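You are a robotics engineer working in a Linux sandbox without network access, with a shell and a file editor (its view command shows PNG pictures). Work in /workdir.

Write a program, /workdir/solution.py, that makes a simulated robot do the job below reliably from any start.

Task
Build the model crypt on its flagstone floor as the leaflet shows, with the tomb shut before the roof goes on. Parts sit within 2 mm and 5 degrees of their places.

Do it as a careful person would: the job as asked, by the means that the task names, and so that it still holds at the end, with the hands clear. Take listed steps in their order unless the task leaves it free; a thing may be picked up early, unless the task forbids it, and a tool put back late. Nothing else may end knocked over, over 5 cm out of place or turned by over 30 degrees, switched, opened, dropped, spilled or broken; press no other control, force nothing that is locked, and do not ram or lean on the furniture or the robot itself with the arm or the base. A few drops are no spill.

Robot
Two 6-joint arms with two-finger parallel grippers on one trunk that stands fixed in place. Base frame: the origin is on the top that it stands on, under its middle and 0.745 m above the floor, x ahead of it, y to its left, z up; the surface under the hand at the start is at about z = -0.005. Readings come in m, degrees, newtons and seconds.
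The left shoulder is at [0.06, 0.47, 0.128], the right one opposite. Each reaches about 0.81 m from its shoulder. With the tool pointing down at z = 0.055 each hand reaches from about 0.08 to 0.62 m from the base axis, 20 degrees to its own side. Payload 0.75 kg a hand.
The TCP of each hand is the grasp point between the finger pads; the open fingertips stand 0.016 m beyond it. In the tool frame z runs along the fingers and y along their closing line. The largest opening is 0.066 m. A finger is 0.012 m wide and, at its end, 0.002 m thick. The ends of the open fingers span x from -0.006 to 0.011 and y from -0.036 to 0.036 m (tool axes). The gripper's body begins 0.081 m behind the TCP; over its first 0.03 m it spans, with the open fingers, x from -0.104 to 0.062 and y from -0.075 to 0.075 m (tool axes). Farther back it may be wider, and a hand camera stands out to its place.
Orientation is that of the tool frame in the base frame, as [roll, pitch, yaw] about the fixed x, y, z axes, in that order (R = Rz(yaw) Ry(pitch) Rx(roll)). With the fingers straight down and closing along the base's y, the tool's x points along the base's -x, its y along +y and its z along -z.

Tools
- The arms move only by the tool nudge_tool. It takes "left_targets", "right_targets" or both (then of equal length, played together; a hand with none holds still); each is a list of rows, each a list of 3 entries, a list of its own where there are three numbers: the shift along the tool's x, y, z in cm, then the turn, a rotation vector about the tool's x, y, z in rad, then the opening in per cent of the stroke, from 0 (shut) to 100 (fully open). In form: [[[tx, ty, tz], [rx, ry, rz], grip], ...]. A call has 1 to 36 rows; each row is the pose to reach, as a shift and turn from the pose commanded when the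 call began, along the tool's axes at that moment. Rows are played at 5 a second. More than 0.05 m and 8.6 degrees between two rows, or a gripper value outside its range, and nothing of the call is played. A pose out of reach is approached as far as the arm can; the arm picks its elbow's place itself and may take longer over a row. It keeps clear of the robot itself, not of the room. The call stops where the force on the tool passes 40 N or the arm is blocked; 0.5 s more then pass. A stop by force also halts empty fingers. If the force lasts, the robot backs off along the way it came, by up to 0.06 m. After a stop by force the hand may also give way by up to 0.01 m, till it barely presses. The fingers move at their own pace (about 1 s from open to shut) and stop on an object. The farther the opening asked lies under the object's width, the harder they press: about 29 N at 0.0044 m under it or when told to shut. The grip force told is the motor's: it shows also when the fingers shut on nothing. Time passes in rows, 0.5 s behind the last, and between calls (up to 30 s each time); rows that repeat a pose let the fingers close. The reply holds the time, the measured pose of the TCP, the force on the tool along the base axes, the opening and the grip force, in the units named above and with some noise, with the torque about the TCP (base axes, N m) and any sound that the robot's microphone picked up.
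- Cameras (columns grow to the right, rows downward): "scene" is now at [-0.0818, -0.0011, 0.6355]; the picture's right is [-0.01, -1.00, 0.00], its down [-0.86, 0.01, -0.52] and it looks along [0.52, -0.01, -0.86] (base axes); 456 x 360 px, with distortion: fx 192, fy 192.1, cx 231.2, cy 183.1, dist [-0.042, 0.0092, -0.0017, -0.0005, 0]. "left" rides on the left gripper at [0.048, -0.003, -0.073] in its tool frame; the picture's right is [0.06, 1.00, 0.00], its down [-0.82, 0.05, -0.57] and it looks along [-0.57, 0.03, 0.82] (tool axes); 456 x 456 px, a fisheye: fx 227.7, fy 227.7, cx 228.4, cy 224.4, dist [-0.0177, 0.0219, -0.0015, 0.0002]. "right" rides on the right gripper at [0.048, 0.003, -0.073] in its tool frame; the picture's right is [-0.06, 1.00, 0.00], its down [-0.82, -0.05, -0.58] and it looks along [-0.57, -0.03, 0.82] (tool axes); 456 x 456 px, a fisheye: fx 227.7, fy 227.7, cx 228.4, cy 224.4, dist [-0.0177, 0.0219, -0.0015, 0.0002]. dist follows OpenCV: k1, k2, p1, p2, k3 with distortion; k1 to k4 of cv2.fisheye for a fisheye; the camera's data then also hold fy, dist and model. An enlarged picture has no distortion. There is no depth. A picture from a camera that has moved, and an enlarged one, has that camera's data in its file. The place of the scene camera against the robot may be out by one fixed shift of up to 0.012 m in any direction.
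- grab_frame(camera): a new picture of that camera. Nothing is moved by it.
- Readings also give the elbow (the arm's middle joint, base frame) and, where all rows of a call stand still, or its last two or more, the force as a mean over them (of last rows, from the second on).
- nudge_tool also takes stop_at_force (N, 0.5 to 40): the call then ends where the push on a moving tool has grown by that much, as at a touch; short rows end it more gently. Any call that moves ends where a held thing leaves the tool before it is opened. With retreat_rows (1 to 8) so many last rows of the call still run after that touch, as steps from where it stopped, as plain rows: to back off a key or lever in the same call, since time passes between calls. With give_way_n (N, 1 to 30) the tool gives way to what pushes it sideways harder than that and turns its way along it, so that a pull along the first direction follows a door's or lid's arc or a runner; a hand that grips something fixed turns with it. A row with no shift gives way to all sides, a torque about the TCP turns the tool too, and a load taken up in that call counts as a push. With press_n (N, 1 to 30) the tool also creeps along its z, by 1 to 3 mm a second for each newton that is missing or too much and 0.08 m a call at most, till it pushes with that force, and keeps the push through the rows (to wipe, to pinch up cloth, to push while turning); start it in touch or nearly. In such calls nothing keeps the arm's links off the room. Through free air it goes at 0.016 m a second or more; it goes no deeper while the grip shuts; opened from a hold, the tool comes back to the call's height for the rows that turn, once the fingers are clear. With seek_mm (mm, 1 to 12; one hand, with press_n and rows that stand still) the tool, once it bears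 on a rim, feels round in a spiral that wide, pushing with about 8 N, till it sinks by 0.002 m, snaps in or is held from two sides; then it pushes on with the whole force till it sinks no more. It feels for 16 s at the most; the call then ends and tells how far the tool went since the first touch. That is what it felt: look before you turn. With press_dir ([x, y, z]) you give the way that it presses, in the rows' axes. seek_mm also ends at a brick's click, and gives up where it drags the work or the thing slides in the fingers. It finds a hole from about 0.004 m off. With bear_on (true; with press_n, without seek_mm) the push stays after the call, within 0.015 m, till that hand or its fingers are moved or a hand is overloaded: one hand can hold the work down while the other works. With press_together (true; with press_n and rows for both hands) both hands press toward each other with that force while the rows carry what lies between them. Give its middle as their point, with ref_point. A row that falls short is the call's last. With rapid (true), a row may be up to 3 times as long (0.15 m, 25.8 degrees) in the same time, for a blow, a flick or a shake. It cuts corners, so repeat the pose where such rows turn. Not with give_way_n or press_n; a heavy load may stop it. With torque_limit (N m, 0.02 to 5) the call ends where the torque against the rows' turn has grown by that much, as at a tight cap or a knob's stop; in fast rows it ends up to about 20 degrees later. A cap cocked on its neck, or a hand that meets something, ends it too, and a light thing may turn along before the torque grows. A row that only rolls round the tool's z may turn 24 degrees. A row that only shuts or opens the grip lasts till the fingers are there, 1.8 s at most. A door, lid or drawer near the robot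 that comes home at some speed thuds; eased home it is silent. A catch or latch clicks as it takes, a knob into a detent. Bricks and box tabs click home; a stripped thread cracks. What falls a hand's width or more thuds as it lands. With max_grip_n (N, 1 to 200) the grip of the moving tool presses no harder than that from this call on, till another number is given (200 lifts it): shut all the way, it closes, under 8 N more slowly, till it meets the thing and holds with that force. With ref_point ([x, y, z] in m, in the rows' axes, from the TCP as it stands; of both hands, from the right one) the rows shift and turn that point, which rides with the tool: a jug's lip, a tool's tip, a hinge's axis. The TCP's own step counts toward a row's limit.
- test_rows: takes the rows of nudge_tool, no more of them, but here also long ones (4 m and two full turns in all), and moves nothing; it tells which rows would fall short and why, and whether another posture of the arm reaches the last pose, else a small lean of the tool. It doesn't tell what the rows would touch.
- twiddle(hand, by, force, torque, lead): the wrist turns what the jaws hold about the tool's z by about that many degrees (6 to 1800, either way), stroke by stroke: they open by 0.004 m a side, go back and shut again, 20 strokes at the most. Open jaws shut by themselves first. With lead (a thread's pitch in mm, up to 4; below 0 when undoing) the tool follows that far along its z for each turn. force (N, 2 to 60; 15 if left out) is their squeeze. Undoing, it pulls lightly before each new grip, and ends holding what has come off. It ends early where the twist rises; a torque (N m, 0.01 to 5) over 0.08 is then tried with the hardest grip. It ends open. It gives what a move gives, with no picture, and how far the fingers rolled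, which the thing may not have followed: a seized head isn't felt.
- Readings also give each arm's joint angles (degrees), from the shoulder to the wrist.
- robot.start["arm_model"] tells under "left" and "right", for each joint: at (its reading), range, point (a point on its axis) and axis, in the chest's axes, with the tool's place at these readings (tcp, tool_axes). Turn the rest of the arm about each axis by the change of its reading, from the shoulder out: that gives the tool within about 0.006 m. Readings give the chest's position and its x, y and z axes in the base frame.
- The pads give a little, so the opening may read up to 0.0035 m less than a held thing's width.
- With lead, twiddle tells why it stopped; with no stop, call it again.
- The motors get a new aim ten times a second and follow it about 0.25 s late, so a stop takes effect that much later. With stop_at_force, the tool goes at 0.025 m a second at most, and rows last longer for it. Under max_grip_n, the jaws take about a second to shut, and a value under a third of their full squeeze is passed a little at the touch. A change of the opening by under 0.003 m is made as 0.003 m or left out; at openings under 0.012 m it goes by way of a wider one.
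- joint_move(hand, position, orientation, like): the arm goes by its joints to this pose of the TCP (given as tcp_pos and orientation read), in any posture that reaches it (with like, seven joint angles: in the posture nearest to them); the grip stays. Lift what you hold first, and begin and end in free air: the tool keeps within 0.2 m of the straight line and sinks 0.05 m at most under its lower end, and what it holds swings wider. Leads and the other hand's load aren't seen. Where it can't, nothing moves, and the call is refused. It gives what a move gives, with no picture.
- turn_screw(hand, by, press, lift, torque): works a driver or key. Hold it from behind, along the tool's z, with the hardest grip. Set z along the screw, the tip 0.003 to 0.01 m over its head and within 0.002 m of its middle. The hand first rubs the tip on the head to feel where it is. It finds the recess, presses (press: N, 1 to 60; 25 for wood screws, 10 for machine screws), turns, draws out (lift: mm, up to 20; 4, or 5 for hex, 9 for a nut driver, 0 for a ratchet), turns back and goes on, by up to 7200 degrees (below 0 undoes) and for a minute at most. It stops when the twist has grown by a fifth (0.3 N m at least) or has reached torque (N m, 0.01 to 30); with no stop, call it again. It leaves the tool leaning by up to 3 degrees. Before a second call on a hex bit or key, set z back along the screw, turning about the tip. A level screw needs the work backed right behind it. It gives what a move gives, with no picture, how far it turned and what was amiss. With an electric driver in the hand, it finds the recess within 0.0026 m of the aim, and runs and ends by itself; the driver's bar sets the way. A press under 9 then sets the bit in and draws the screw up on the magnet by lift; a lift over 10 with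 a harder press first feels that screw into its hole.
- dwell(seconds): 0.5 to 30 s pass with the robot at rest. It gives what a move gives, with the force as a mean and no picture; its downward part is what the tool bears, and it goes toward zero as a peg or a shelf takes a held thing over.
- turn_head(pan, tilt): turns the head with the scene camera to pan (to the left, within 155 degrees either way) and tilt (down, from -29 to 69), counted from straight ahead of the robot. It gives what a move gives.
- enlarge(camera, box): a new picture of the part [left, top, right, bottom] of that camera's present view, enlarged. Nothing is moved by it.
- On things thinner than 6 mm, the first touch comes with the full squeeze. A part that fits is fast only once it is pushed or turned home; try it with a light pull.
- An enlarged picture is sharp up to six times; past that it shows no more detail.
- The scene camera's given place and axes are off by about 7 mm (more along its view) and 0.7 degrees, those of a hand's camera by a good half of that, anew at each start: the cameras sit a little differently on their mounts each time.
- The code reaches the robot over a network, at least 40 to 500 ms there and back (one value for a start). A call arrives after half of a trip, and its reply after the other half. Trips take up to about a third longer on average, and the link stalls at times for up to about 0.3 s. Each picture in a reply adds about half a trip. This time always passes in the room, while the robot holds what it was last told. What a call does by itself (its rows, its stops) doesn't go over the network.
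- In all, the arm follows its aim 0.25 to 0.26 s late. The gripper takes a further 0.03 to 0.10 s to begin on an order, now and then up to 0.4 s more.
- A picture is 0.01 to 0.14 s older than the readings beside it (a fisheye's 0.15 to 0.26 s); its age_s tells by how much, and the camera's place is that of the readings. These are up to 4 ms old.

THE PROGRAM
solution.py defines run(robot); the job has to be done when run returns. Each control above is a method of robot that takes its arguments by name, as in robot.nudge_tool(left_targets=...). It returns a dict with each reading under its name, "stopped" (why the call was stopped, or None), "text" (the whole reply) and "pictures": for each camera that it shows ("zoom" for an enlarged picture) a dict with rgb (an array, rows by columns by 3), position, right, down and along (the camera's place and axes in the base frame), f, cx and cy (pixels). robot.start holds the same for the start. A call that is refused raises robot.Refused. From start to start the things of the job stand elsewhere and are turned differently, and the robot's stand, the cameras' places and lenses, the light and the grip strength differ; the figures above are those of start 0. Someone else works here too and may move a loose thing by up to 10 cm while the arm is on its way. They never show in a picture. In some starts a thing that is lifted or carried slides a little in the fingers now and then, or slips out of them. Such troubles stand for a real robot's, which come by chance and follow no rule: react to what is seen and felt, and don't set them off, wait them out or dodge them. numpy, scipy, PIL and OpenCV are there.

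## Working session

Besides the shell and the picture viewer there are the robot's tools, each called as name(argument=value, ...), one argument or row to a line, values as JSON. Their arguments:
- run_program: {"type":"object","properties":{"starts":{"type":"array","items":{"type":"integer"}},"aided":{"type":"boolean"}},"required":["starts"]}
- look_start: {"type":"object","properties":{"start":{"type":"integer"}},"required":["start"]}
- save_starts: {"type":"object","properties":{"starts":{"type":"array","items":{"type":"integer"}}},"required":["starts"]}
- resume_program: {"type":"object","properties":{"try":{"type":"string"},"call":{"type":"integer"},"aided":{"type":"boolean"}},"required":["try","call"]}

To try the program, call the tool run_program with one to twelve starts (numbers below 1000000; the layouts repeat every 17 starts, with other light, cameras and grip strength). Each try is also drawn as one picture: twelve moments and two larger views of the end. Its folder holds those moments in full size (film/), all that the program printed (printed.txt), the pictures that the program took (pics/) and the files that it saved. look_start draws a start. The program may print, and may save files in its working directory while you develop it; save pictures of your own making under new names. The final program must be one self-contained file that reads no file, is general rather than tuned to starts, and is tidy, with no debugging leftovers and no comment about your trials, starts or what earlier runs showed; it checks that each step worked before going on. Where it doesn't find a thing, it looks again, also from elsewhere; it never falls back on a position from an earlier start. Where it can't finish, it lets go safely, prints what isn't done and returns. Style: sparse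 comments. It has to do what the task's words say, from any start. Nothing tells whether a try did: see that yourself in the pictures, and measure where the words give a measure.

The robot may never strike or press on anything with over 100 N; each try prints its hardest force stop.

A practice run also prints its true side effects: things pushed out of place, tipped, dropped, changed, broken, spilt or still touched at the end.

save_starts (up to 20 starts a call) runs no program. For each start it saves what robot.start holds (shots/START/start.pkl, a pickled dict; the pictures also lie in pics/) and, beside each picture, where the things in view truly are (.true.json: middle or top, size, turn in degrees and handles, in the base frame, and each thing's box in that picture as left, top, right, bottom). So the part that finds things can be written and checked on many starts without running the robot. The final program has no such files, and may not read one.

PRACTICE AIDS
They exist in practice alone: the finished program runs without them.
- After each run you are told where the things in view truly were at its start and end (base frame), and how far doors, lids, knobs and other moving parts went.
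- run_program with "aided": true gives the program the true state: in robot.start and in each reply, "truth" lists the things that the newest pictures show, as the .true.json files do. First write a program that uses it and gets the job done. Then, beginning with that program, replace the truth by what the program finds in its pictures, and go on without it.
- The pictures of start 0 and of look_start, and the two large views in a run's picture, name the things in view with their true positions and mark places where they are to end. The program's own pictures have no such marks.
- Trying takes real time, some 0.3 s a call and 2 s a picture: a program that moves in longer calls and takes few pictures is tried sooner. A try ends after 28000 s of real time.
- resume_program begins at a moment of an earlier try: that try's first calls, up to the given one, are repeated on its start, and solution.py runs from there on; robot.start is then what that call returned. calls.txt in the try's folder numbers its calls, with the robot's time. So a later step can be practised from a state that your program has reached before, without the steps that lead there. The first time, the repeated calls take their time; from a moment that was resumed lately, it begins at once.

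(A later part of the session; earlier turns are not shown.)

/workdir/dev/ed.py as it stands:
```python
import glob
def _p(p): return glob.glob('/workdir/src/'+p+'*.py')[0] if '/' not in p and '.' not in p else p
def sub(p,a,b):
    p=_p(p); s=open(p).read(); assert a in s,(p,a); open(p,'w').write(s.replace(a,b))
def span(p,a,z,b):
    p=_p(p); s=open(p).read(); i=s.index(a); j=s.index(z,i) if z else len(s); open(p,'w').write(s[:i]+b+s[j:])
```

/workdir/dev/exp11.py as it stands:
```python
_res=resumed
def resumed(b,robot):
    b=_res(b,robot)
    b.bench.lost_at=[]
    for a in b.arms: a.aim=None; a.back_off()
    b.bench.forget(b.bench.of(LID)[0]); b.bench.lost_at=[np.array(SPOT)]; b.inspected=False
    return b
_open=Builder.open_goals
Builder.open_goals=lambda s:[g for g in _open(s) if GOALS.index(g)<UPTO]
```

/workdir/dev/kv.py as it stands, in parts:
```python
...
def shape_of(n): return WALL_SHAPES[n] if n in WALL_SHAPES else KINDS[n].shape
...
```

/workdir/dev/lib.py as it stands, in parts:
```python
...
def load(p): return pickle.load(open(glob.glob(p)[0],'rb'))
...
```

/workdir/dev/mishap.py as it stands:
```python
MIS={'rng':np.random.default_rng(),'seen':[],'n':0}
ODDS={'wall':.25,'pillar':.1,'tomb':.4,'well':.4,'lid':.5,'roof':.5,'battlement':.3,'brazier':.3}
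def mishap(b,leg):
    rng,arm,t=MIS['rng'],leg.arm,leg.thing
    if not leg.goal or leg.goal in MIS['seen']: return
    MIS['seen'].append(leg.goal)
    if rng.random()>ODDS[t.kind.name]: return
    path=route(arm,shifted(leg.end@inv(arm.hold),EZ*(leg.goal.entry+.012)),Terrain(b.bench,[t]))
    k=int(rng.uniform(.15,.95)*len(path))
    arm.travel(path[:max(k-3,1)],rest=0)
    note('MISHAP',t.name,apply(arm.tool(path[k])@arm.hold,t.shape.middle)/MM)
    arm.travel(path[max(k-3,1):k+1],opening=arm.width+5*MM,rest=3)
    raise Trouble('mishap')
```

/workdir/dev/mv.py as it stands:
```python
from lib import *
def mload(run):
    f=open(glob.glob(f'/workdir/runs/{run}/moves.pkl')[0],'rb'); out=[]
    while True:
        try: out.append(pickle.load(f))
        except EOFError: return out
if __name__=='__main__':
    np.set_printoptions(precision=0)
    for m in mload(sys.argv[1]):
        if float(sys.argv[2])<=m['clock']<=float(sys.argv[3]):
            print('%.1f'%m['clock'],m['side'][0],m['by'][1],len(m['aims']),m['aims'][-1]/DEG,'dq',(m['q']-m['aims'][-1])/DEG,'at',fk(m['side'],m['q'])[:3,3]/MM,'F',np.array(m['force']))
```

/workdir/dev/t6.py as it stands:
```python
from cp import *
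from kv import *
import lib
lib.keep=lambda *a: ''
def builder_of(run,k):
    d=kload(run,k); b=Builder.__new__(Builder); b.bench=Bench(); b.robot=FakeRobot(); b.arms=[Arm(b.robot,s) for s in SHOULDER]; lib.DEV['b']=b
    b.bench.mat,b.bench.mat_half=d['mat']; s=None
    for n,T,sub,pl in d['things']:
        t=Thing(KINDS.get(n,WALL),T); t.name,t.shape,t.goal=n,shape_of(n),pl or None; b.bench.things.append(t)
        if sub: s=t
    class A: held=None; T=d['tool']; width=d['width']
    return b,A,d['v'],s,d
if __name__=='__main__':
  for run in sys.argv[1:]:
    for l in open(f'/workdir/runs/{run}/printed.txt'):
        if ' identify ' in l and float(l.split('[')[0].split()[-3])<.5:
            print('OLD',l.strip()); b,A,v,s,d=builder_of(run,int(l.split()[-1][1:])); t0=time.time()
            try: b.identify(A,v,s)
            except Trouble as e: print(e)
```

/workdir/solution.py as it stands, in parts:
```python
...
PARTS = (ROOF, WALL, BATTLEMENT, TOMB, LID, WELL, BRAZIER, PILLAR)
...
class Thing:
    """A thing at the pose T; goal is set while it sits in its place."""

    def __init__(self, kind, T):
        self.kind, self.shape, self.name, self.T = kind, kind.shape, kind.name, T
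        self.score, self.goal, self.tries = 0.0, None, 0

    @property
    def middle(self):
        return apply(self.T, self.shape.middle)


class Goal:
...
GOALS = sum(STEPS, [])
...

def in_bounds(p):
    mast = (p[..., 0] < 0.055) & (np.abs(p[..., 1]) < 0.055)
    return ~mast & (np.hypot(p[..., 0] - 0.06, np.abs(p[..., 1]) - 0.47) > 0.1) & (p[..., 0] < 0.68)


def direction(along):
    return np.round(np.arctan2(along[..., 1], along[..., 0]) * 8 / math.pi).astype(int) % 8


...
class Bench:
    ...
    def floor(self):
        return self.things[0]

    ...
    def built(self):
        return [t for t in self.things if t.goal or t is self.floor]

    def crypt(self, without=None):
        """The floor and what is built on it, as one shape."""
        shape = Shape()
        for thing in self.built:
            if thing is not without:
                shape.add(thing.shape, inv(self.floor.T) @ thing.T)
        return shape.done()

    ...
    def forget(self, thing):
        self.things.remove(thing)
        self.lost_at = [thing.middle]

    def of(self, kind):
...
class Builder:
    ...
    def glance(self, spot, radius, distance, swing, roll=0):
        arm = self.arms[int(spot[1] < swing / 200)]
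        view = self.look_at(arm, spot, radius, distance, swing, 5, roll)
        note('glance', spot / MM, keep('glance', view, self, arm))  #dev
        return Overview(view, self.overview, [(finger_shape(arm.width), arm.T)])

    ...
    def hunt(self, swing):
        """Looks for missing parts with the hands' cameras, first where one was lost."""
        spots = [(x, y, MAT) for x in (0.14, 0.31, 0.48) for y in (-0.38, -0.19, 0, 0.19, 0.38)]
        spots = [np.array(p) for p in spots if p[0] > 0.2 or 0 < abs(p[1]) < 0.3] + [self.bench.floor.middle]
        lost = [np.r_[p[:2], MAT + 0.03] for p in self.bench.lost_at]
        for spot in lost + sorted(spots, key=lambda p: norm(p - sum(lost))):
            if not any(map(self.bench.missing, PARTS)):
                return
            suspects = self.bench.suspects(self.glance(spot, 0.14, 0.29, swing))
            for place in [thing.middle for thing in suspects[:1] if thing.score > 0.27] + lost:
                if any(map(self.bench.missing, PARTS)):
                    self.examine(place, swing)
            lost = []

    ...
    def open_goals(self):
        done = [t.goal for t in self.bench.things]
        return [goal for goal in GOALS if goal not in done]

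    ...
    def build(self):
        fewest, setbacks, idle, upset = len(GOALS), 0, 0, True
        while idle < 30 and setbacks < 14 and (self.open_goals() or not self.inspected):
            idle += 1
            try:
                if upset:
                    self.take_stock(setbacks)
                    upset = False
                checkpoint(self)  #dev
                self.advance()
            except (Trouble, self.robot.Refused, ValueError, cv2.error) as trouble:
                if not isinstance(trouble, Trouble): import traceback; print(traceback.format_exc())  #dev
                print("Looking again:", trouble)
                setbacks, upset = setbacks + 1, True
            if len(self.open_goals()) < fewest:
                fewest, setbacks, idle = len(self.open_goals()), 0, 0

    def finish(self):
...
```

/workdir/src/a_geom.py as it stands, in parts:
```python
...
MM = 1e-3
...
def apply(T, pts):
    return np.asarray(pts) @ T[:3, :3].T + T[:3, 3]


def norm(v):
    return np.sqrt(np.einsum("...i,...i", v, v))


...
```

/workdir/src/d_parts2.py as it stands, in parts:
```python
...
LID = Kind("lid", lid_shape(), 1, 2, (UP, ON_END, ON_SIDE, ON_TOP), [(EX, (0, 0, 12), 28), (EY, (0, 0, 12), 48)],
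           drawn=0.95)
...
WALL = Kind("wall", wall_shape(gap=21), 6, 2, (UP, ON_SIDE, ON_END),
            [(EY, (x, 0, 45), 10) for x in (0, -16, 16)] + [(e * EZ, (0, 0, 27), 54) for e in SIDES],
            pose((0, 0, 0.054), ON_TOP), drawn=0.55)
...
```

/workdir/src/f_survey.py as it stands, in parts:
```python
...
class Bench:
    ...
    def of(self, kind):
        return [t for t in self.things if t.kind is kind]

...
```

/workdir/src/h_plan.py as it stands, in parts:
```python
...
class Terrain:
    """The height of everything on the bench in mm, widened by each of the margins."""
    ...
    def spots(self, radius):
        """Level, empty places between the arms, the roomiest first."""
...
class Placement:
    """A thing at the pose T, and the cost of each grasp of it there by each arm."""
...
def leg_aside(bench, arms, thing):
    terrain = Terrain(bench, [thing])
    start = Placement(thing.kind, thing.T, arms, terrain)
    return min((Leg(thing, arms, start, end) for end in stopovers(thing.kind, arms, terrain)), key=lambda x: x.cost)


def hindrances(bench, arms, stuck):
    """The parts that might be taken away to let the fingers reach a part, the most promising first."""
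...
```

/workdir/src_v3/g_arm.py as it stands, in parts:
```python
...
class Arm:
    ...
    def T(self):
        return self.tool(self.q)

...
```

resume_program(
  try="027_start128",
  call=118,
)

```text
start 128: the program ran to its end; ended at 1128 s after 273 calls; force stops 0; side effects: none; picture: runs/034_start128/film.png
truly, at the start (base frame, m): crypt floor middle [0.32, 0.026, 0.012], turned -93.0 degrees; crypt pillar middle [0.148, 0.128, 0.005], turned -122.0 degrees; crypt pillar middle [0.2, 0.278, 0.039], turned -95.0 degrees; crypt pillar middle [0.204, -0.061, 0.039], turned -156.0 degrees; crypt pillar middle [0.287, 0.173, 0.039], turned 179.0 degrees; crypt pillar middle [0.291, 0.263, 0.046], turned -93.0 degrees; crypt pillar middle [0.173, 0.165, 0.03], turned 106.0 degrees; plain wall middle [0.472, 0.233, 0.037], turned -93.0 degrees; window wall middle [0.318, -0.189, 0.037], turned -93.0 degrees; window wall middle [0.422, 0.236, 0.037], turned -93.0 degrees; plain wall middle [0.268, -0.186, 0.037], turned -93.0 degrees; barred wall middle [0.373, 0.239, 0.037], turned -93.0 degrees; door wall middle [0.219, -0.183, 0.037], turned -93.0 degrees; stone tomb middle [0.325, 0.414, 0.014], turned -77.0 degrees; tomb lid middle [0.438, 0.34, 0.013], turned 111.0 degrees; stone well middle [0.245, 0.424, 0.015], turned 108.0 degrees
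truly, at the end (base frame, m): crypt floor middle [0.321, 0.026, 0.012], turned -93.0 degrees; crypt pillar middle [0.148, 0.128, 0.005], turned -122.0 degrees; crypt pillar middle [0.2, 0.278, 0.039], turned -95.0 degrees; crypt pillar middle [0.204, -0.061, 0.039], turned -156.0 degrees; crypt pillar middle [0.287, 0.173, 0.039], turned 179.0 degrees; crypt pillar middle [0.291, 0.263, 0.046], turned -93.0 degrees; crypt pillar middle [0.173, 0.165, 0.03], turned 106.0 degrees; plain wall middle [0.476, 0.233, 0.037], turned -93.0 degrees; window wall middle [0.318, -0.189, 0.037], turned -93.0 degrees; window wall middle [0.418, 0.236, 0.037], turned -93.0 degrees; plain wall middle [0.268, -0.186, 0.037], turned -93.0 degrees; barred wall middle [0.373, 0.239, 0.037], turned -93.0 degrees; door wall middle [0.219, -0.183, 0.037], turned -93.0 degrees; stone tomb middle [0.328, 0.066, 0.026], turned -93.0 degrees; tomb lid middle [0.329, 0.067, 0.039], turned 87.0 degrees; stone well middle [0.323, -0.014, 0.027], turned 88.0 degrees
 -0.4] k60 k61
1106   seat 1.70 1.03 [-0.7 -1.1 0.7 1.2 -0.9 0.0]
1109   lower -3.50 [0.6 0.9 0.9 0.4 -0.0 0.1]
1109 INSERTED lid 1
1114   crypt 0.82 0.63 700 [-0.4 -0.7 0.1 -0.1 -0.1 -0.0]
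1114   seated lid 0.55 0.55 1.00 [1.2 0.2 0.2] -0.31
1121   crypt 0.65 0.57 700 [0.4 1.0 -0.3 0.4 -0.4 -0.1]
1121   seated tomb 0.32 0.66 0.19 [0.5 0.3 1.0] -0.66
1121   seated well 0.60 0.60 0.91 [0.2 0.1 0.2] -0.07
1121   seated lid 0.53 0.53 1.00 [0.8 0.5 0.3] 0.54
1121 INSPECT [] k63
The crypt is built.
```

```bash
cd /workdir && grep -E "LEG|Looking|confirm|survey|identify|INSPECT|Error|slipped|out of its" runs/034_start128/printed.txt | cut -c1-170; grep -c glance runs/034_start128/printed.txt
```

```text
246 survey k1 {} [('lid', 0.38)]
265 INSPECT [] k2
Looking again: no way is found to the lid
272 survey k3 {} [('lid', 0.38)]
Looking again: no way is found to the lid
272 survey k4 {'lid': 1} []
331 confirm lid 0.24 [-84.4 -164.3 21.1]
468 confirm lid 0.29 [438.6 268.0 37.8]
Looking again: no way is found to the lid
545 survey k25 {'lid': 1} []
Looking again: the arm stopped: out of reach
Looking again: the arm stopped: out of reach
Looking again: the arm stopped: out of reach
600 survey k27 {'lid': 1} []
Looking again: the arm stopped: out of reach
643 survey k29 {'lid': 1} []
690 confirm lid 0.27 [-92.1 -181.8 16.4]
861 confirm lid 0.17 [429.5 275.6 73.7]
955 confirm lid 0.46 [439.5 267.2 34.9]
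955 LEG left lid to None 15.30 [6.2 20.0]
992 identify lid 0.34 0.66 0.65 [-1.0 0.1 1.3 0.5 -0.9 0.3] k52
1023 LEG left lid to None 6.85 [39.7 50.0]
1030 identify lid 0.46 0.63 1.00 [2.9 -2.3 0.1 6.5 8.0 -0.3] k54
1030 LEG left lid to None 8.13 [30.0 50.0]
1046 identify lid 0.40 0.60 1.00 [0.4 -1.0 0.6 -1.7 0.7 0.0] k55
1075 LEG right lid to [-40.0 0.0 9.0] 2.63 [39.7 50.0]
1086 identify lid 0.61 0.61 1.00 [-0.6 3.2 1.9 0.3 0.4 -0.8] k57
1121 INSPECT [] k63
44
```

```bash
cd /workdir && grep -B3 -A1 "out of reach" runs/034_start128/printed.txt | cut -c1-150; grep -n "out of reach" runs/034_start128/calls.txt | cut -c1-500; cat dev/cp.py; cd dev; cat > q.py <<'E'
from t6 import *
b,A,v,s,d=builder_of('034_start128',1); B=b.bench
L=B.of(LID)[0]; print(L.middle/MM,L.T[2,:3])
print([t.name for t in hindrances(B,b.arms,L)])
for t in B.of(WALL):
    ter=Terrain(B,[t]); print(t.middle/MM,leg_aside(B,b.arms,t).cost,np.array(ter.spots(t.shape.radius))[:,:2].ravel(),Placement(t.kind,t.T,b.arms,ter).cost.min())
E
python3 q.py
```

```text
545 survey k25 {'lid': 1} []
567 glance [-13.5 56.2 34.0] k26
567 route is tight 986.86 59
Looking again: the arm stopped: out of reach
582 route is tight 255.44 59
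Looking again: the arm stopped: out of reach
586 route is tight 235.56 59
Looking again: the arm stopped: out of reach
590 route is tight 216.33 59
600 recheck floor 0.71 [-0.1 -0.0 0.1 -0.0 -0.2 -0.0]
600 survey k27 {'lid': 1} []
623 glance [-13.5 56.2 34.0] k28
Looking again: the arm stopped: out of reach
643 recheck floor 0.71 [-0.0 -0.0 0.1 -0.0 -0.2 0.0]
from mv import *
class FakeRobot:
    class Refused(Exception): pass
    start=load('/workdir/shots/0/start.pkl')
def restore(run,t):
    f=max([p for p in glob.glob(f'/workdir/runs/{run}/cp*.pkl') if float(p[-11:-4])<=t+.6])
    b=Builder.__new__(Builder); b.robot=FakeRobot(); b.bench=Bench(); b.head=Head.__new__(Head); b.arms=[Arm(b.robot,s) for s in SHOULDER]; b.overview=None; b.inspected=True
    return resumed(b,b.robot,f)
[-13.58  56.15   9.94] [-0.99 -0.02 -0.11]Traceback (most recent call last):
  File "/workdir/dev/q.py", line 4, in <module>
    print([t.name for t in hindrances(B,b.arms,L)])
                           ~~~~~~~~~~^^^^^^^^^^^^
  File "/workdir/src/h_plan.py", line 199, in hindrances
    near = [t for t in bench.things if t.kind.holds and t is not stuck and not bench.locked(t) and gap(t) < 0.03]
                                                                               ~~~~~~~~~~~~^^^
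  File "/workdir/src/f_survey.py", line 179, in locked
    return any(thing.goal in t.goal.locks for t in self.things if t.goal)
  File "/workdir/src/f_survey.py", line 179, in <genexpr>
    return any(thing.goal in t.goal.locks for t in self.things if t.goal)
                             ^^^^^^^^^^^^
AttributeError: 'bool' object has no attribute 'locks'
```

```bash
cd /workdir/dev && cat > q.py <<'E'
from t6 import *
P=np.array([apply(T,shape_of(n).middle) for d in load('det_old.pkl').values() for n,T in d[3] if n!='leaflet'])/MM
print(P.min(0),P.max(0)); print(P[np.argsort(P[:,0])[:8]].round()); print(P[np.argsort(norm(P[:,:2]))[:6]].round())
E
python3 q.py; rm -f ../pics/a.png; python3 kv.py 034_start128 0.6 1 1
```

```text
[  48.34 -503.43    5.09] [571.63 454.89  46.08]
[[  48.  267.    6.]
 [  53.  264.    6.]
 [  54.  303.    6.]
 [  55.  263.    6.]
 [  55.  275.    6.]
 [  73.  336.    6.]
 [  82. -226.   13.]
 [  94. -187.   13.]]
[[113.  32.   7.]
 [112.  68.   6.]
 [111. -71.  13.]
 [132. -26.   6.]
 [132. -31.   7.]
 [132.  40.   7.]]
```

View /workdir/pics/a.png

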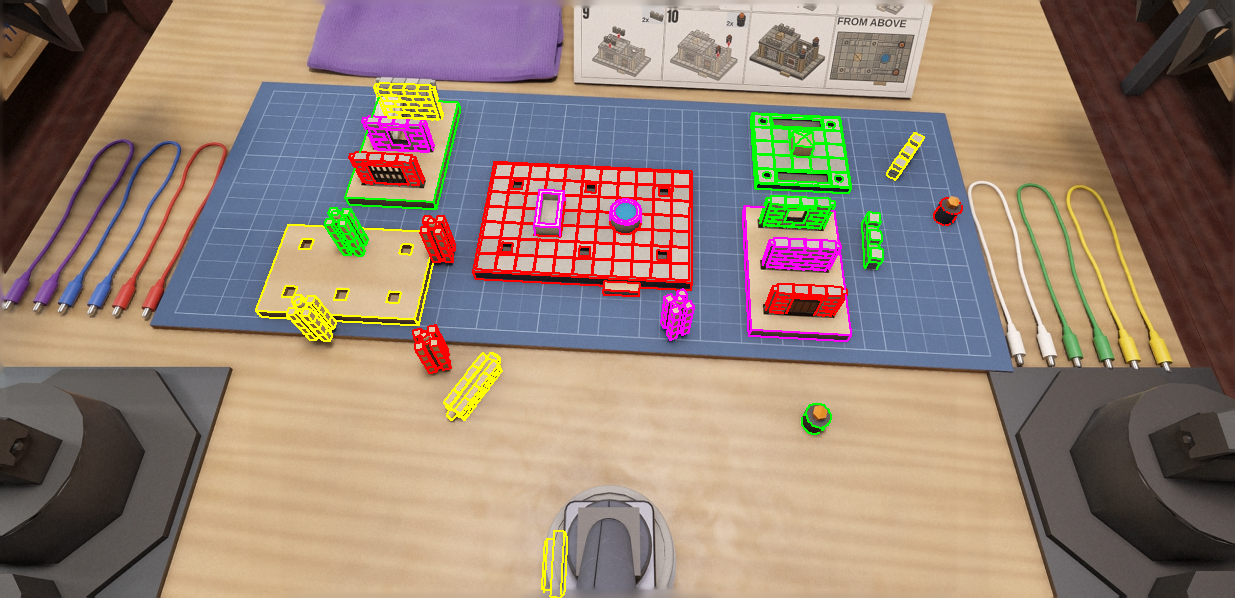

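```bash
cd /workdir/dev && python3 - <<'E'
from ed import *
span('f_','def in_bounds','def direction','''def in_bounds(p):
    """On the bench, and clear of the robot's mast and shoulders."""
    x, y = p[..., 0], np.abs(p[..., 1])
    return (np.hypot(x, y) > 0.078) & (np.hypot(x - 0.06, y - 0.47) > 0.1) & (-0.03 < x) & (x < 0.68)


''')
sub('f_','''        self.lost_at = [thing.middle]
''','''        self.lost_at = [p for p in self.lost_at[:2] if norm((p - thing.middle)[:2]) > 0.04] + [thing.middle]
''')
sub('i_','''        for spot in lost + sorted(spots, key=lambda p: norm(p - sum(lost))):''','''        for spot in lost + sorted(spots, key=lambda p: norm(p - sum(lost[:1]))):''')
sub('i_','''        arm = self.arms[int(spot[1] < swing / 200)]
''','''        arm = self.arms[int(spot[1] < swing / 200)]
        spot = np.r_[max(spot[0], 0.13 - abs(spot[1]) / 3), spot[1:]]
''')
sub('i_','''                fewest, setbacks, idle = len(self.open_goals()), 0, 0
''','''                fewest, setbacks, idle, self.bench.lost_at = len(self.open_goals()), 0, 0, []
''')
sub('t6.py','''    class A: held''','''    for t in b.bench.built[1:]: t.goal=min([g for g in GOALS if g.name==t.name],key=lambda g:norm((b.bench.floor.T@g.T-t.T)[:3,3]))
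    class A: held''')
E
cat > q.py <<'E'
from t6 import *
b,A,v,s,d=builder_of('034_start128',52); B=b.bench
L=B.of(LID)[0]; print(L.middle/MM,L.T[2,:3])
print([t.name for t in hindrances(B,b.arms,L)])
for t in B.of(WALL):
    ter=Terrain(B,[t]); print(t.middle/MM,leg_aside(B,b.arms,t).cost,np.array(ter.spots(t.shape.radius))[:,:2].ravel(),Placement(t.kind,t.T,b.arms,ter).cost.min())
E
python3 q.py; cd ..;  cp runs/027_start123/cp00775.0.pkl dev/resume.pkl; (cat src/*.py; echo "SPOT=(.42,.05,.04);UPTO=16"; cat dev/exp11.py) > solution.py; python3 - <<'E'
import pickle
a,t,b,h=pickle.load(open('/workdir/dev/resume.pkl','rb'))
print([(x[1],x[2][:3,3].round(3),x[4]) for x in t if x[0] in('lid','wall')])
E
```

```text
[439.5  267.21  34.9 ] [-0.01  0.44 -0.9 ]
[]
[ 261.44 -174.89   37.95] 2.6603340128749244 [ 0.11 -0.08  0.45 -0.    0.12  0.05  0.07  0.24  0.07 -0.27  0.45  0.08  0.45 -0.08] 0.15902629836043167
[364.68 252.18  37.78] 2.570417751924574 [ 0.11 -0.08  0.45 -0.    0.12  0.05  0.07  0.24  0.07 -0.27  0.45  0.08  0.45 -0.08] 0.06743446972390676
[ 311.74 -177.66   37.93] 2.7028021408977114 [ 0.11 -0.08  0.45 -0.    0.12  0.05  0.07  0.24  0.07 -0.27  0.45  0.08  0.45 -0.08] 0.20027563757084083
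[413.27 248.07  37.28] 2.573607610247061 [ 0.11 -0.08  0.45 -0.    0.12  0.05  0.07  0.24  0.07 -0.27  0.45  0.08  0.45 -0.08] 0.07016509440849934
[465.98 245.36  35.23] 3.020402037536419 [ 0.11 -0.08  0.45 -0.    0.12  0.05  0.07  0.24  0.07 -0.27  0.45  0.08  0.45 -0.08] 0.5163801793329893
[ 211.13 -172.13   37.98] 2.627271178213819 [ 0.11 -0.08  0.45 -0.    0.12  0.05  0.07  0.24  0.07 -0.27  0.45  0.08  0.45 -0.08] 0.12647272296636203
[('plain wall', array([ 0.399, -0.068,  0.019]), 12), ('window wall', array([0.424, 0.09 , 0.019]), 11), ('plain wall', array([0.457, 0.044, 0.019]), 9), ('window wall', array([ 0.445, -0.034,  0.019]), 10), ('barred wall', array([0.378, 0.057, 0.019]), 13), ('lid', array([0.417, 0.05 , 0.028]), 2), ('door wall', array([ 0.366, -0.022,  0.019]), 14)]
```

```bash
cd /workdir/dev && python3 - <<'E'
from ed import *
sub('i_','''                fewest, setbacks, idle, self.bench.lost_at = len(self.open_goals()), 0, 0, []
''','''                fewest, setbacks, idle = len(self.open_goals()), 0, 0
                if self.bench.complete:
                    self.bench.lost_at = []
''')
sub('i_','if not any(map(self.bench.missing, PARTS)):','if self.bench.complete:')
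sub('i_','if any(map(self.bench.missing, PARTS)):','if not self.bench.complete:')
sub('f_','''    def crypt(self, without=None):''','''    @property
    def complete(self):
        return not any(map(self.missing, PARTS))

    def crypt(self, without=None):''')
E
cd ..; (cat src/*.py; echo "SPOT=(.417,.05,.04);UPTO=16"; cat dev/exp11.py) > solution.py
```

```text
(no output)
```

resume_program(
  try="027_start123",
  call=490,
)

```text
start 123: the program ran to its end; ended at 1773 s after 361 calls; force stops 0; side effects: none; picture: runs/035_start123/film.png
truly, at the start (base frame, m): crypt floor middle [0.407, 0.009, 0.007], turned -99.0 degrees; crypt pillar middle [0.179, 0.167, 0.025], turned -97.0 degrees; crypt pillar middle [0.144, 0.237, 0.0], turned -112.0 degrees; crypt pillar middle [0.225, -0.026, 0.034], turned -155.0 degrees; crypt pillar middle [0.152, 0.104, 0.0], turned 64.0 degrees; crypt pillar middle [0.246, 0.001, 0.009], turned 62.0 degrees; crypt pillar middle [0.214, 0.091, 0.009], turned -14.0 degrees; plain wall middle [0.47, 0.22, 0.032], turned -86.0 degrees; window wall middle [0.368, -0.217, 0.032], turned -86.0 degrees; window wall middle [0.42, 0.217, 0.032], turned -86.0 degrees; plain wall middle [0.318, -0.22, 0.032], turned -86.0 degrees; barred wall middle [0.37, 0.214, 0.032], turned -86.0 degrees; door wall middle [0.268, -0.224, 0.032], turned -86.0 degrees; stone tomb middle [0.322, 0.371, 0.009], turned -3.0 degrees; tomb lid middle [0.417, 0.325, 0.009], turned -19.0 degrees; stone well middle [0.046, 0.26, 0.001], turned -21.0 degrees
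truly, at the end (base frame, m): crypt floor middle [0.407, 0.009, 0.007], turned -99.0 degrees; crypt pillar middle [0.464, 0.081, 0.042], turned -9.0 degrees; crypt pillar middle [0.451, 0.002, 0.042], turned 81.0 degrees; crypt pillar middle [0.36, -0.065, 0.042], turned -99.0 degrees; crypt pillar middle [0.439, -0.077, 0.042], turned 169.0 degrees; crypt pillar middle [0.372, 0.014, 0.042], turned -9.0 degrees; crypt pillar middle [0.384, 0.093, 0.042], turned 81.0 degrees; plain wall middle [0.457, 0.041, 0.042], turned 81.0 degrees; window wall middle [0.445, -0.038, 0.042], turned 81.0 degrees; window wall middle [0.424, 0.087, 0.042], turned -9.0 degrees; plain wall middle [0.399, -0.071, 0.042], turned 172.0 degrees; barred wall middle [0.378, 0.054, 0.042], turned -99.0 degrees; door wall middle [0.366, -0.025, 0.042], turned 81.0 degrees; stone tomb middle [0.418, 0.047, 0.021], turned 81.0 degrees; tomb lid middle [0.418, 0.047, 0.035], turned 81.0 degrees; stone well middle [0.406, -0.032, 0.022], turned 156.0 degrees
 [0.5 0.0 0.2] 0.06
1766   seated tomb 0.00 0.00 0.00 [0.0 0.0 0.0] 0.00
1766   seated pillar 0.50 0.50 0.69 [0.4 0.2 1.9] 0.19
1766   seated pillar 0.00 0.00 0.00 [0.0 0.0 0.0] 0.00
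1766   seated pillar 0.00 0.00 0.00 [0.0 0.0 0.0] 0.00
1766   seated pillar 0.47 0.47 0.96 [0.3 0.1 0.2] 0.01
1766   seated pillar 0.35 0.44 0.33 [0.4 0.2 2.5] -0.42
1766   seated door wall 0.53 0.53 0.48 [0.2 0.1 0.6] 0.09
1766   seated lid 0.00 0.00 0.00 [0.0 0.0 0.0] 0.00
1766 INSPECT [] k88
The crypt is built.
```

```bash
cd /workdir && grep -E "LEG|Looking|confirm|survey|identify|INSPECT|Error|slipped|out of its|INSERTED" runs/035_start123/printed.txt | cut -c1-170; grep -c glance runs/035_start123/printed.txt
```

```text
794 survey k1 {'lid': 1} []
855 confirm lid 0.16 [426.5 77.5 45.5]
918 confirm lid 0.13 [436.3 43.6 77.1]
1074 confirm lid 0.08 [649.1 392.6 24.1]
1164 INSPECT [] k25
1164 LEG left window wall to None 2.53 [0.2 0.0]
1180 identify window wall 0.62 0.65 0.64 [0.9 0.8 0.1 0.2 -0.2 0.6] k26
1207 LEG left plain wall to None 3.24 [30.4 30.0]
1218 identify plain wall 0.65 0.67 1.00 [-0.3 0.5 0.3 0.6 0.3 0.2] k28
1253 LEG left barred wall to None 2.55 [0.3 0.0]
1265 identify barred wall 0.60 0.61 0.59 [0.2 0.3 0.1 0.2 0.2 0.2] k30
Looking again: no way is found to the lid
1298 survey k32 {'lid': 1} []
1355 confirm lid 0.56 [423.6 89.0 30.7]
1390 INSPECT [] k37
1390 LEG left lid to None 18.32 [14.4 10.0]
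1399 identify lid 0.34 0.60 0.76 [-0.2 0.1 0.7 0.4 0.2 -0.1] k38
1432 LEG left lid to None 9.44 [40.3 50.0]
1445 identify lid 0.47 0.69 0.99 [0.3 2.9 0.7 -10.0 -0.5 0.2] k40
1445 LEG right lid to None 9.97 [39.9 40.0]
1466 identify lid 0.26 0.63 1.00 [-0.3 -0.1 -0.2 -0.9 0.8 -0.0] k41
1491 LEG right lid to None 4.94 [39.6 50.0]
1504 identify lid 0.50 0.51 1.00 [-0.5 0.6 -0.1 -0.1 0.1 0.3] k43
1527 LEG left lid to [-40.0 0.0 9.0] 1.20 [9.8 10.1]
1542 identify lid 0.65 0.65 1.00 [-0.1 -0.3 -0.5 -0.3 -0.1 -0.4] k45
1563 INSERTED lid 1
1567 LEG left plain wall to [-40.0 40.0 0.0] 0.73 [30.0 30.0]
1575 identify plain wall 0.63 0.62 1.00 [-0.3 0.1 0.4 -0.1 -0.1 -0.2] k51
1622 INSERTED plain wall 1
1627 LEG left window wall to [-80.0 0.0 0.0] 0.05 [0.2 0.6]
1634 identify window wall 0.65 0.65 1.00 [-0.1 -0.2 0.2 -0.1 -0.1 0.2] k61
1667 INSERTED window wall 1
1672 LEG left barred wall to [-40.0 -40.0 0.0] 0.04 [0.1 0.5]
1677 identify barred wall 0.55 0.61 1.00 [-0.1 -0.0 0.2 0.0 0.1 0.2] k71
1714 INSERTED barred wall 1
1723 INSPECT [] k81
1723 LEG right roof to [-40.0 0.0 56.0] 1.00 [30.0 30.0]
1734 identify roof 0.64 0.64 1.00 [1.3 0.5 -2.5 0.1 -0.5 0.1] k82
1757 INSERTED roof 1
1766 INSPECT [] k88
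27
```

```bash
cd /workdir && rm -rf src_v4 && cp -r src src_v4 && cat src/*.py dev/mishap.py > solution.py && cat dev/sm.sh dev/st.py
```

```text
#!/bin/bash
# sm.sh runprefix : summary of anything unusual
for d in /workdir/runs/$1*; do echo "== $(basename $d)"; grep 'MISHAP\|LEG.*None\|INSERTED.* [2-9]$\|INSERTED.* 1[0-9]$\|Looking\|INSPECT \[.[a-z]\|survey\|hunt\|tight\|gone\|out of\|slipped\|Error\|Not done\|is built' $d/printed.txt | cut -c1-150; done
import sys,re,glob
# final pressed height per part and number of attempts
for d in sorted(sum([glob.glob(f'/workdir/runs/{p}*') for p in sys.argv[1:]],[])):
    L=open(d+'/printed.txt').read().split('\n'); out=[]
    for i,l in enumerate(L):
        m=re.search(r'INSERTED (.*) (\d+)$',l)
        if m:
            z=re.search(r'\[(.*)\]',L[i-1])[1].split()[2]
            out.append(m[1].split()[-1][:2]+' '+z+('(%s)'%m[2] if m[2]!='1' else ''))
    print(d[-12:],' '.join(out))
```

run_program(
  starts=[120,131,132,134],
)

```text
start 120: the program ran to its end; ended at 5629 s after 1542 calls; force stops 0; side effects: none; picture: runs/036_start120/film.png
truly, at the start (base frame, m): crypt floor middle [0.4, 0.037, 0.015], turned 175.0 degrees; crypt pillar middle [0.173, 0.158, 0.033], turned 29.0 degrees; crypt pillar middle [0.177, 0.294, 0.033], turned -71.0 degrees; crypt pillar middle [0.139, 0.19, 0.008], turned -53.0 degrees; crypt pillar middle [0.283, 0.328, 0.049], turned -91.0 degrees; crypt pillar middle [0.256, 0.161, 0.042], turned 33.0 degrees; crypt pillar middle [0.221, 0.095, 0.042], turned 101.0 degrees; plain wall middle [0.465, 0.252, 0.04], turned -91.0 degrees; window wall middle [0.325, -0.175, 0.04], turned -91.0 degrees; window wall middle [0.415, 0.253, 0.04], turned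 -91.0 degrees; plain wall middle [0.275, -0.173, 0.04], turned -91.0 degrees; barred wall middle [0.365, 0.255, 0.04], turned -91.0 degrees; door wall middle [0.225, -0.172, 0.04], turned -91.0 degrees; stone tomb middle [0.319, 0.408, 0.017], turned -68.0 degrees; tomb lid middle [0.46, 0.387, 0.016], turned -15.0 degrees; stone well middle [0.208, 0.4, 0.018], turned -24.0 degrees
truly, at the end (base frame, m): crypt floor middle [0.4, 0.037, 0.015], turned 175.0 degrees; crypt pillar middle [0.397, -0.008, 0.05], turned -8.0 degrees; crypt pillar middle [0.323, 0.078, 0.05], turned -94.0 degrees; crypt pillar middle [0.317, -0.001, 0.05], turned 87.0 degrees; crypt pillar middle [0.403, 0.072, 0.05], turned 175.0 degrees; crypt pillar middle [0.483, 0.065, 0.05], turned 85.0 degrees; crypt pillar middle [0.476, -0.015, 0.05], turned 87.0 degrees; plain wall middle [0.423, 0.003, 0.05], turned 169.0 degrees; window wall middle [0.356, -0.004, 0.05], turned 176.0 degrees; window wall middle [0.116, 0.08, 0.025], turned 89.0 degrees; plain wall middle [0.437, -0.012, 0.05], turned 175.0 degrees; barred wall middle [0.062, 0.185, 0.025], turned -91.0 degrees; door wall middle [0.224, -0.173, 0.04], turned -91.0 degrees; stone tomb middle [0.44, 0.029, 0.03], turned -5.0 degrees; tomb lid middle [0.44, 0.03, 0.043], turned 174.0 degrees; stone well middle [0.361, 0.036, 0.03], turned -161.0 degrees
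ce [480.0 190.0 4.0] k432
5523 glance [310.0 190.0 4.0] k433
5536 glance [480.0 -190.0 4.0] k434
5544 glance [310.0 -190.0 4.0] k435
5557 glance [480.0 380.0 4.0] k436
5566 glance [140.0 190.0 4.0] k437
5575 glance [310.0 380.0 4.0] k438
5589 glance [140.0 -190.0 4.0] k439
5598 glance [480.0 -380.0 4.0] k440
5606 glance [310.0 -380.0 4.0] k441
Looking again: no way is found to the lid
Not done: lid, window wall, plain wall, barred wall, door wall, roof, battlement, battlement, brazier, brazier

start 131: the simulator could not run this start; take another

start 132: the program ran to its end; ended at 1323 s after 829 calls; force stops 0; side effects: none; picture: runs/036_start132/film.png
truly, at the start (base frame, m): crypt floor middle [0.315, -0.089, 0.017], turned -6.0 degrees; crypt pillar middle [0.213, 0.229, 0.051], turned -90.0 degrees; crypt pillar middle [0.121, -0.029, 0.01], turned -162.0 degrees; crypt pillar middle [0.193, 0.085, 0.044], turned -106.0 degrees; crypt pillar middle [0.157, 0.128, 0.035], turned 132.0 degrees; crypt pillar middle [0.168, 0.177, 0.022], turned 0.0 degrees; crypt pillar middle [0.267, 0.125, 0.051], turned -90.0 degrees; plain wall middle [0.45, 0.156, 0.042], turned -90.0 degrees; window wall middle [0.318, -0.273, 0.042], turned -90.0 degrees; window wall middle [0.4, 0.156, 0.042], turned -90.0 degrees; plain wall middle [0.268, -0.273, 0.042], turned -90.0 degrees; barred wall middle [0.35, 0.157, 0.042], turned -90.0 degrees; door wall middle [0.218, -0.273, 0.042], turned -90.0 degrees; stone tomb middle [0.305, 0.302, 0.019], turned -128.0 degrees; tomb lid middle [0.474, 0.337, 0.019], turned -44.0 degrees; stone well middle [0.117, 0.231, 0.011], turned -96.0 degrees
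truly, at the end (base frame, m): crypt floor middle [0.316, -0.089, 0.017], turned -6.0 degrees; crypt pillar middle [0.241, -0.036, 0.052], turned -96.0 degrees; crypt pillar middle [0.312, -0.124, 0.052], turned -6.0 degrees; crypt pillar middle [0.391, -0.133, 0.052], turned -96.0 degrees; crypt pillar middle [0.232, -0.116, 0.052], turned 84.0 degrees; crypt pillar middle [0.4, -0.053, 0.052], turned -96.0 degrees; crypt pillar middle [0.32, -0.044, 0.052], turned -96.0 degrees; plain wall middle [0.395, -0.094, 0.052], turned -96.0 degrees; window wall middle [0.36, -0.049, 0.052], turned 173.0 degrees; window wall middle [0.236, -0.076, 0.052], turned -96.0 degrees; plain wall middle [0.281, -0.04, 0.052], turned 174.0 degrees; barred wall middle [0.272, -0.12, 0.052], turned 174.0 degrees; door wall middle [0.352, -0.128, 0.052], turned 174.0 degrees; stone tomb middle [0.277, -0.08, 0.031], turned -6.0 degrees; stone well middle [0.356, -0.088, 0.032], turned -141.0 degrees; crypt roof middle [0.277, -0.08, 0.099], turned -6.0 degrees
 0.11
1316   seated battlement 0.63 0.63 0.56 [0.4 0.1 0.8] -0.20
1316   seated pillar 0.33 0.33 0.30 [0.1 0.1 0.1] -0.10
1316   seated pillar 0.00 0.00 0.00 [0.0 0.0 0.0] 0.00
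1316   seated brazier 0.64 0.64 1.00 [0.2 0.3 0.0] 0.44
1316   seated tomb 0.00 0.00 0.00 [0.0 0.0 0.0] 0.00
1316   seated pillar 0.48 0.48 0.49 [0.1 0.1 0.7] -0.10
1316   seated pillar 0.30 0.30 0.46 [0.1 0.0 0.5] -0.02
1316   seated window wall 0.00 0.00 0.00 [0.0 0.0 0.0] 0.00
1316 INSPECT [] k210
The crypt is built.

start 134: the program ran to its end; ended at 1652 s after 865 calls; force stops 0; side effects: none; picture: runs/036_start134/film.png
truly, at the start (base frame, m): crypt floor middle [0.333, -0.102, 0.015], turned -8.0 degrees; crypt pillar middle [0.136, 0.103, 0.008], turned 146.0 degrees; crypt pillar middle [0.267, 0.014, 0.042], turned -95.0 degrees; crypt pillar middle [0.132, 0.054, 0.008], turned -44.0 degrees; crypt pillar middle [0.194, -0.005, 0.042], turned -104.0 degrees; crypt pillar middle [0.165, 0.16, 0.033], turned 77.0 degrees; crypt pillar middle [0.132, -0.163, 0.008], turned 115.0 degrees; plain wall middle [0.46, 0.138, 0.04], turned -92.0 degrees; window wall middle [0.314, -0.287, 0.04], turned -92.0 degrees; window wall middle [0.41, 0.14, 0.04], turned -92.0 degrees; plain wall middle [0.264, -0.286, 0.04], turned -92.0 degrees; barred wall middle [0.36, 0.141, 0.04], turned -92.0 degrees; door wall middle [0.214, -0.284, 0.04], turned -92.0 degrees; stone tomb middle [0.325, 0.278, 0.017], turned -92.0 degrees; tomb lid middle [0.396, 0.239, 0.017], turned -165.0 degrees; stone well middle [0.196, 0.316, 0.018], turned -19.0 degrees
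truly, at the end (base frame, m): crypt floor middle [0.333, -0.102, 0.015], turned -8.0 degrees; crypt pillar middle [0.249, -0.126, 0.05], turned -98.0 degrees; crypt pillar middle [0.339, -0.057, 0.05], turned -98.0 degrees; crypt pillar middle [0.418, -0.068, 0.05], turned -97.0 degrees; crypt pillar middle [0.328, -0.136, 0.05], turned -98.0 degrees; crypt pillar middle [0.26, -0.046, 0.05], turned 82.0 degrees; crypt pillar middle [0.408, -0.147, 0.05], turned -99.0 degrees; plain wall middle [0.413, -0.108, 0.05], turned -98.0 degrees; window wall middle [0.378, -0.062, 0.05], turned 172.0 degrees; window wall middle [0.255, -0.085, 0.05], turned -98.0 degrees; plain wall middle [0.3, -0.052, 0.05], turned 172.0 degrees; barred wall middle [0.288, -0.131, 0.05], turned 173.0 degrees; door wall middle [0.368, -0.141, 0.05], turned 172.0 degrees; stone tomb middle [0.294, -0.091, 0.029], turned 172.0 degrees; tomb lid middle [0.293, -0.091, 0.043], turned -8.0 degrees; stone well middle [0.373, -0.103, 0.03], turned 55.0 degrees
 seated roof 0.53 0.53 0.81 [0.7 0.1 0.4] 0.63
1631   seated brazier 0.59 0.59 0.86 [0.3 0.5 0.0] 0.59
1631 INSPECT ['barred wall', 'pillar'] k222
1636   crypt 0.45 0.54 700 [0.3 0.4 -0.7 0.1 -0.1 0.2]
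1636   seated barred wall 0.41 0.41 0.67 [0.3 0.0 0.5] 0.13
1636   seated pillar 0.28 0.28 0.28 [0.3 0.1 0.1] 0.13
1636 INSPECT ['pillar'] k223
1646   crypt 0.52 0.57 700 [-0.5 -0.2 0.0 -0.3 0.1 -0.5]
1646   seated pillar 0.47 0.47 0.50 [0.3 0.3 0.4] 0.32
1646 INSPECT [] k224
The crypt is built.
```

```bash
cd /workdir; bash dev/sm.sh 036_start13 | cut -c1-120;  bash dev/sm.sh 036_start120 | head -50 | cut -c1-120
```

```text
== 036_start132
14 survey k1 {'brazier': 1} []
173 MISHAP tomb [354.5 110.7 114.6]
Looking again: mishap
The tomb slipped out.
183 survey k7 {} []
230 LEG left tomb to None 7.13 [4.0 10.0]
358 MISHAP pillar [221.6 70.2 79.1]
Looking again: mishap
The pillar slipped out.
370 survey k32 {} []
544 INSERTED pillar 2
548 LEG right pillar to None 4.48 [11.7 10.0]
604 MISHAP pillar [104.8 -249.0 135.2]
Looking again: mishap
The pillar slipped out.
613 survey k82 {} []
670 INSERTED pillar 2
775 MISHAP window wall [406.4 151.7 97.9]
Looking again: mishap
The window wall slipped out.
784 survey k117 {'wall': 1} []
913 LEG left barred wall to None 2.90 [15.0 10.0]
951 LEG left window wall to None 17.36 [16.4 10.0]
960 LEG left window wall to None 8.33 [40.2 50.0]
1214 INSERTED battlement 3
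The crypt is built.
== 036_start134
0 survey k1 {} []
139 MISHAP tomb [328.9 -29.3 96.3]
Looking again: mishap
The tomb slipped out.
152 survey k3 {} []
255 MISHAP lid [389.4 71.1 107.4]
Looking again: mishap
The lid slipped out.
269 survey k18 {'lid': 1} []
354 LEG left lid to None 10.66 [11.4 10.0]
547 route is tight 31.23 30
Looking again: the arm stopped: stopped in row 6 (left hand): the held thing left the tool; the commanded pose is now th
The pillar slipped out.
664 survey k66 {} []
726 LEG right pillar to None 3.91 [16.0 10.0]
753 route is tight 21.00 1
968 LEG left plain wall to None 2.62 [9.2 10.0]
1060 INSERTED plain wall 2
1115 LEG left barred wall to None 2.65 [9.1 10.0]
1229 MISHAP roof [399.4 -244.5 133.1]
Looking again: mishap
The roof slipped out.
1238 survey k160 {} []
1255 INSPECT ['plain wall'] k161
1260 INSPECT ['plain wall'] k162
Looking again: the arm stopped: stopped in row 5 (right hand): the held thing left the tool; the commanded pose is now t
The roof slipped out.
1300 survey k165 {} []
1426 INSERTED battlement 4
1523 MISHAP brazier [412.9 -141.4 160.4]
Looking again: mishap
The brazier slipped out.
1531 survey k208 {'brazier': 1} []
1631 INSPECT ['barred wall', 'pillar'] k222
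1636 INSPECT ['pillar'] k223
The crypt is built.
== 036_start120
16 survey k1 {} []
207 MISHAP well [382.4 155.8 123.9]
Looking again: mishap
The well slipped out.
218 survey k9 {} []
252 LEG left well to None 4.87 [9.7 10.0]
604 INSERTED pillar 3
628 route is tight 42.00 22
676 MISHAP plain wall [461.3 12.2 162.6]
Looking again: mishap
The plain wall slipped out.
687 survey k76 {'wall': 1} []
882 INSERTED plain wall 2
Looking again: no way is found to the plain wall
1031 gone plain wall 0.07 0.85
1031 survey k121 {'wall': 1} []
1140 INSPECT ['lid'] k126
1145 INSPECT ['lid'] k127
1157 INSPECT ['lid'] k128
The lid is out of its place.
Looking again: no way is found to the lid
1169 gone lid 0.62 0.86
1169 survey k129 {'lid': 1} []
1490 LEG left window wall to None 3.48 [30.0 30.0]
Looking again: no way is found to the lid
1581 gone barred wall 0.23 0.77
1581 survey k152 {'lid': 1} []
2009 LEG left barred wall to None 2.55 [9.7 10.0]
Looking again: no way is found to the lid
2072 survey k186 {'lid': 1} []
Looking again: no way is found to the lid
2487 survey k211 {'lid': 1} []
Looking again: no way is found to the lid
2811 survey k236 {'lid': 1} []
Looking again: no way is found to the lid
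3131 survey k261 {'lid': 1} []
Looking again: no way is found to the lid
3452 survey k286 {'lid': 1} []
Looking again: no way is found to the lid
3828 survey k314 {'lid': 1} []
Looking again: no way is found to the lid
4366 survey k345 {'lid': 1} []
Looking again: no way is found to the lid
4648 survey k367 {'lid': 1} []
Looking again: no way is found to the lid
5070 survey k398 {'lid': 1} []
Looking again: no way is found to the lid
5349 survey k420 {'lid': 1} []
Looking again: no way is found to the lid
```

```bash
cd /workdir && awk '$1>=670 && $1<=1300' runs/036_start120/printed.txt | grep -E "LEG|Looking|confirm|survey|identify|INSPECT|Error|slipped|out of its|INSERTED|glance|seated lid|gone" | cut -c1-130 | head -60; rm -f pics/a.png; cd dev; python3 kv.py 036_start120 0.8 4 -77 -78 79 80 123 -124 126 -128
```

```text
687 survey k76 {'wall': 1} []
729 glance [461.9 9.7 34.0] k77
745 glance [450.9 13.9 51.8] k78
751 glance [450.9 13.9 51.8] k79
758 glance [450.9 13.9 51.8] k80
758 confirm wall 0.52 [450.9 13.5 51.2]
794   seated lid 0.31 0.31 0.27 [0.3 0.1 1.0] 0.10
794 INSPECT [] k81
794 LEG right plain wall to [-40.0 40.0 0.0] 2.50 [28.5 29.9]
806 identify plain wall 0.57 0.57 0.91 [-3.3 2.5 -2.6 2.0 4.3 0.9] k82
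882 INSERTED plain wall 2
893   seated lid 0.00 0.64 0.00 [0.7 0.3 0.8] 0.01
893 INSPECT [] k100
893 LEG right window wall to [40.0 40.0 0.0] 0.19 [9.2 9.9]
902 identify window wall 0.60 0.60 0.92 [0.2 0.8 0.1 0.8 -0.9 0.1] k101
953 INSERTED window wall 1
959 LEG left window wall to [-80.0 0.0 0.0] 1.80 [30.0 30.1]
974 identify window wall 0.73 0.73 0.91 [0.2 0.3 0.2 -0.1 -0.1 -0.1] k111
1014 INSERTED window wall 1
1031 gone plain wall 0.07 0.85
1031 survey k121 {'wall': 1} []
1073 glance [450.9 13.5 34.0] k122
1091 glance [450.9 13.5 34.0] k123
1097 glance [450.9 13.5 34.0] k124
1104 glance [450.9 13.5 34.0] k125
1104 confirm wall 0.50 [438.3 5.4 46.2]
1140   seated lid 0.48 0.56 0.82 [1.1 0.9 8.5] -1.20
1140 INSPECT ['lid'] k126
1145   seated lid 0.52 0.59 0.69 [1.8 1.1 7.9] -0.00
1145 INSPECT ['lid'] k127
1157   seated lid 0.50 0.50 0.59 [0.7 0.6 0.2] 0.60
1157 INSPECT ['lid'] k128
1169 gone lid 0.62 0.86
1169 survey k129 {'lid': 1} []
1207 glance [455.0 31.9 34.0] k130
1221 glance [455.0 31.9 34.0] k131
1228 glance [455.0 31.9 34.0] k132
1234 glance [455.0 31.9 34.0] k133
1234 confirm lid 0.20 [452.6 35.3 50.2]
1272 glance [414.8 38.9 12.0] k134
1283 glance [480.0 0.0 4.0] k135
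1296 glance [310.0 0.0 4.0] k136
```

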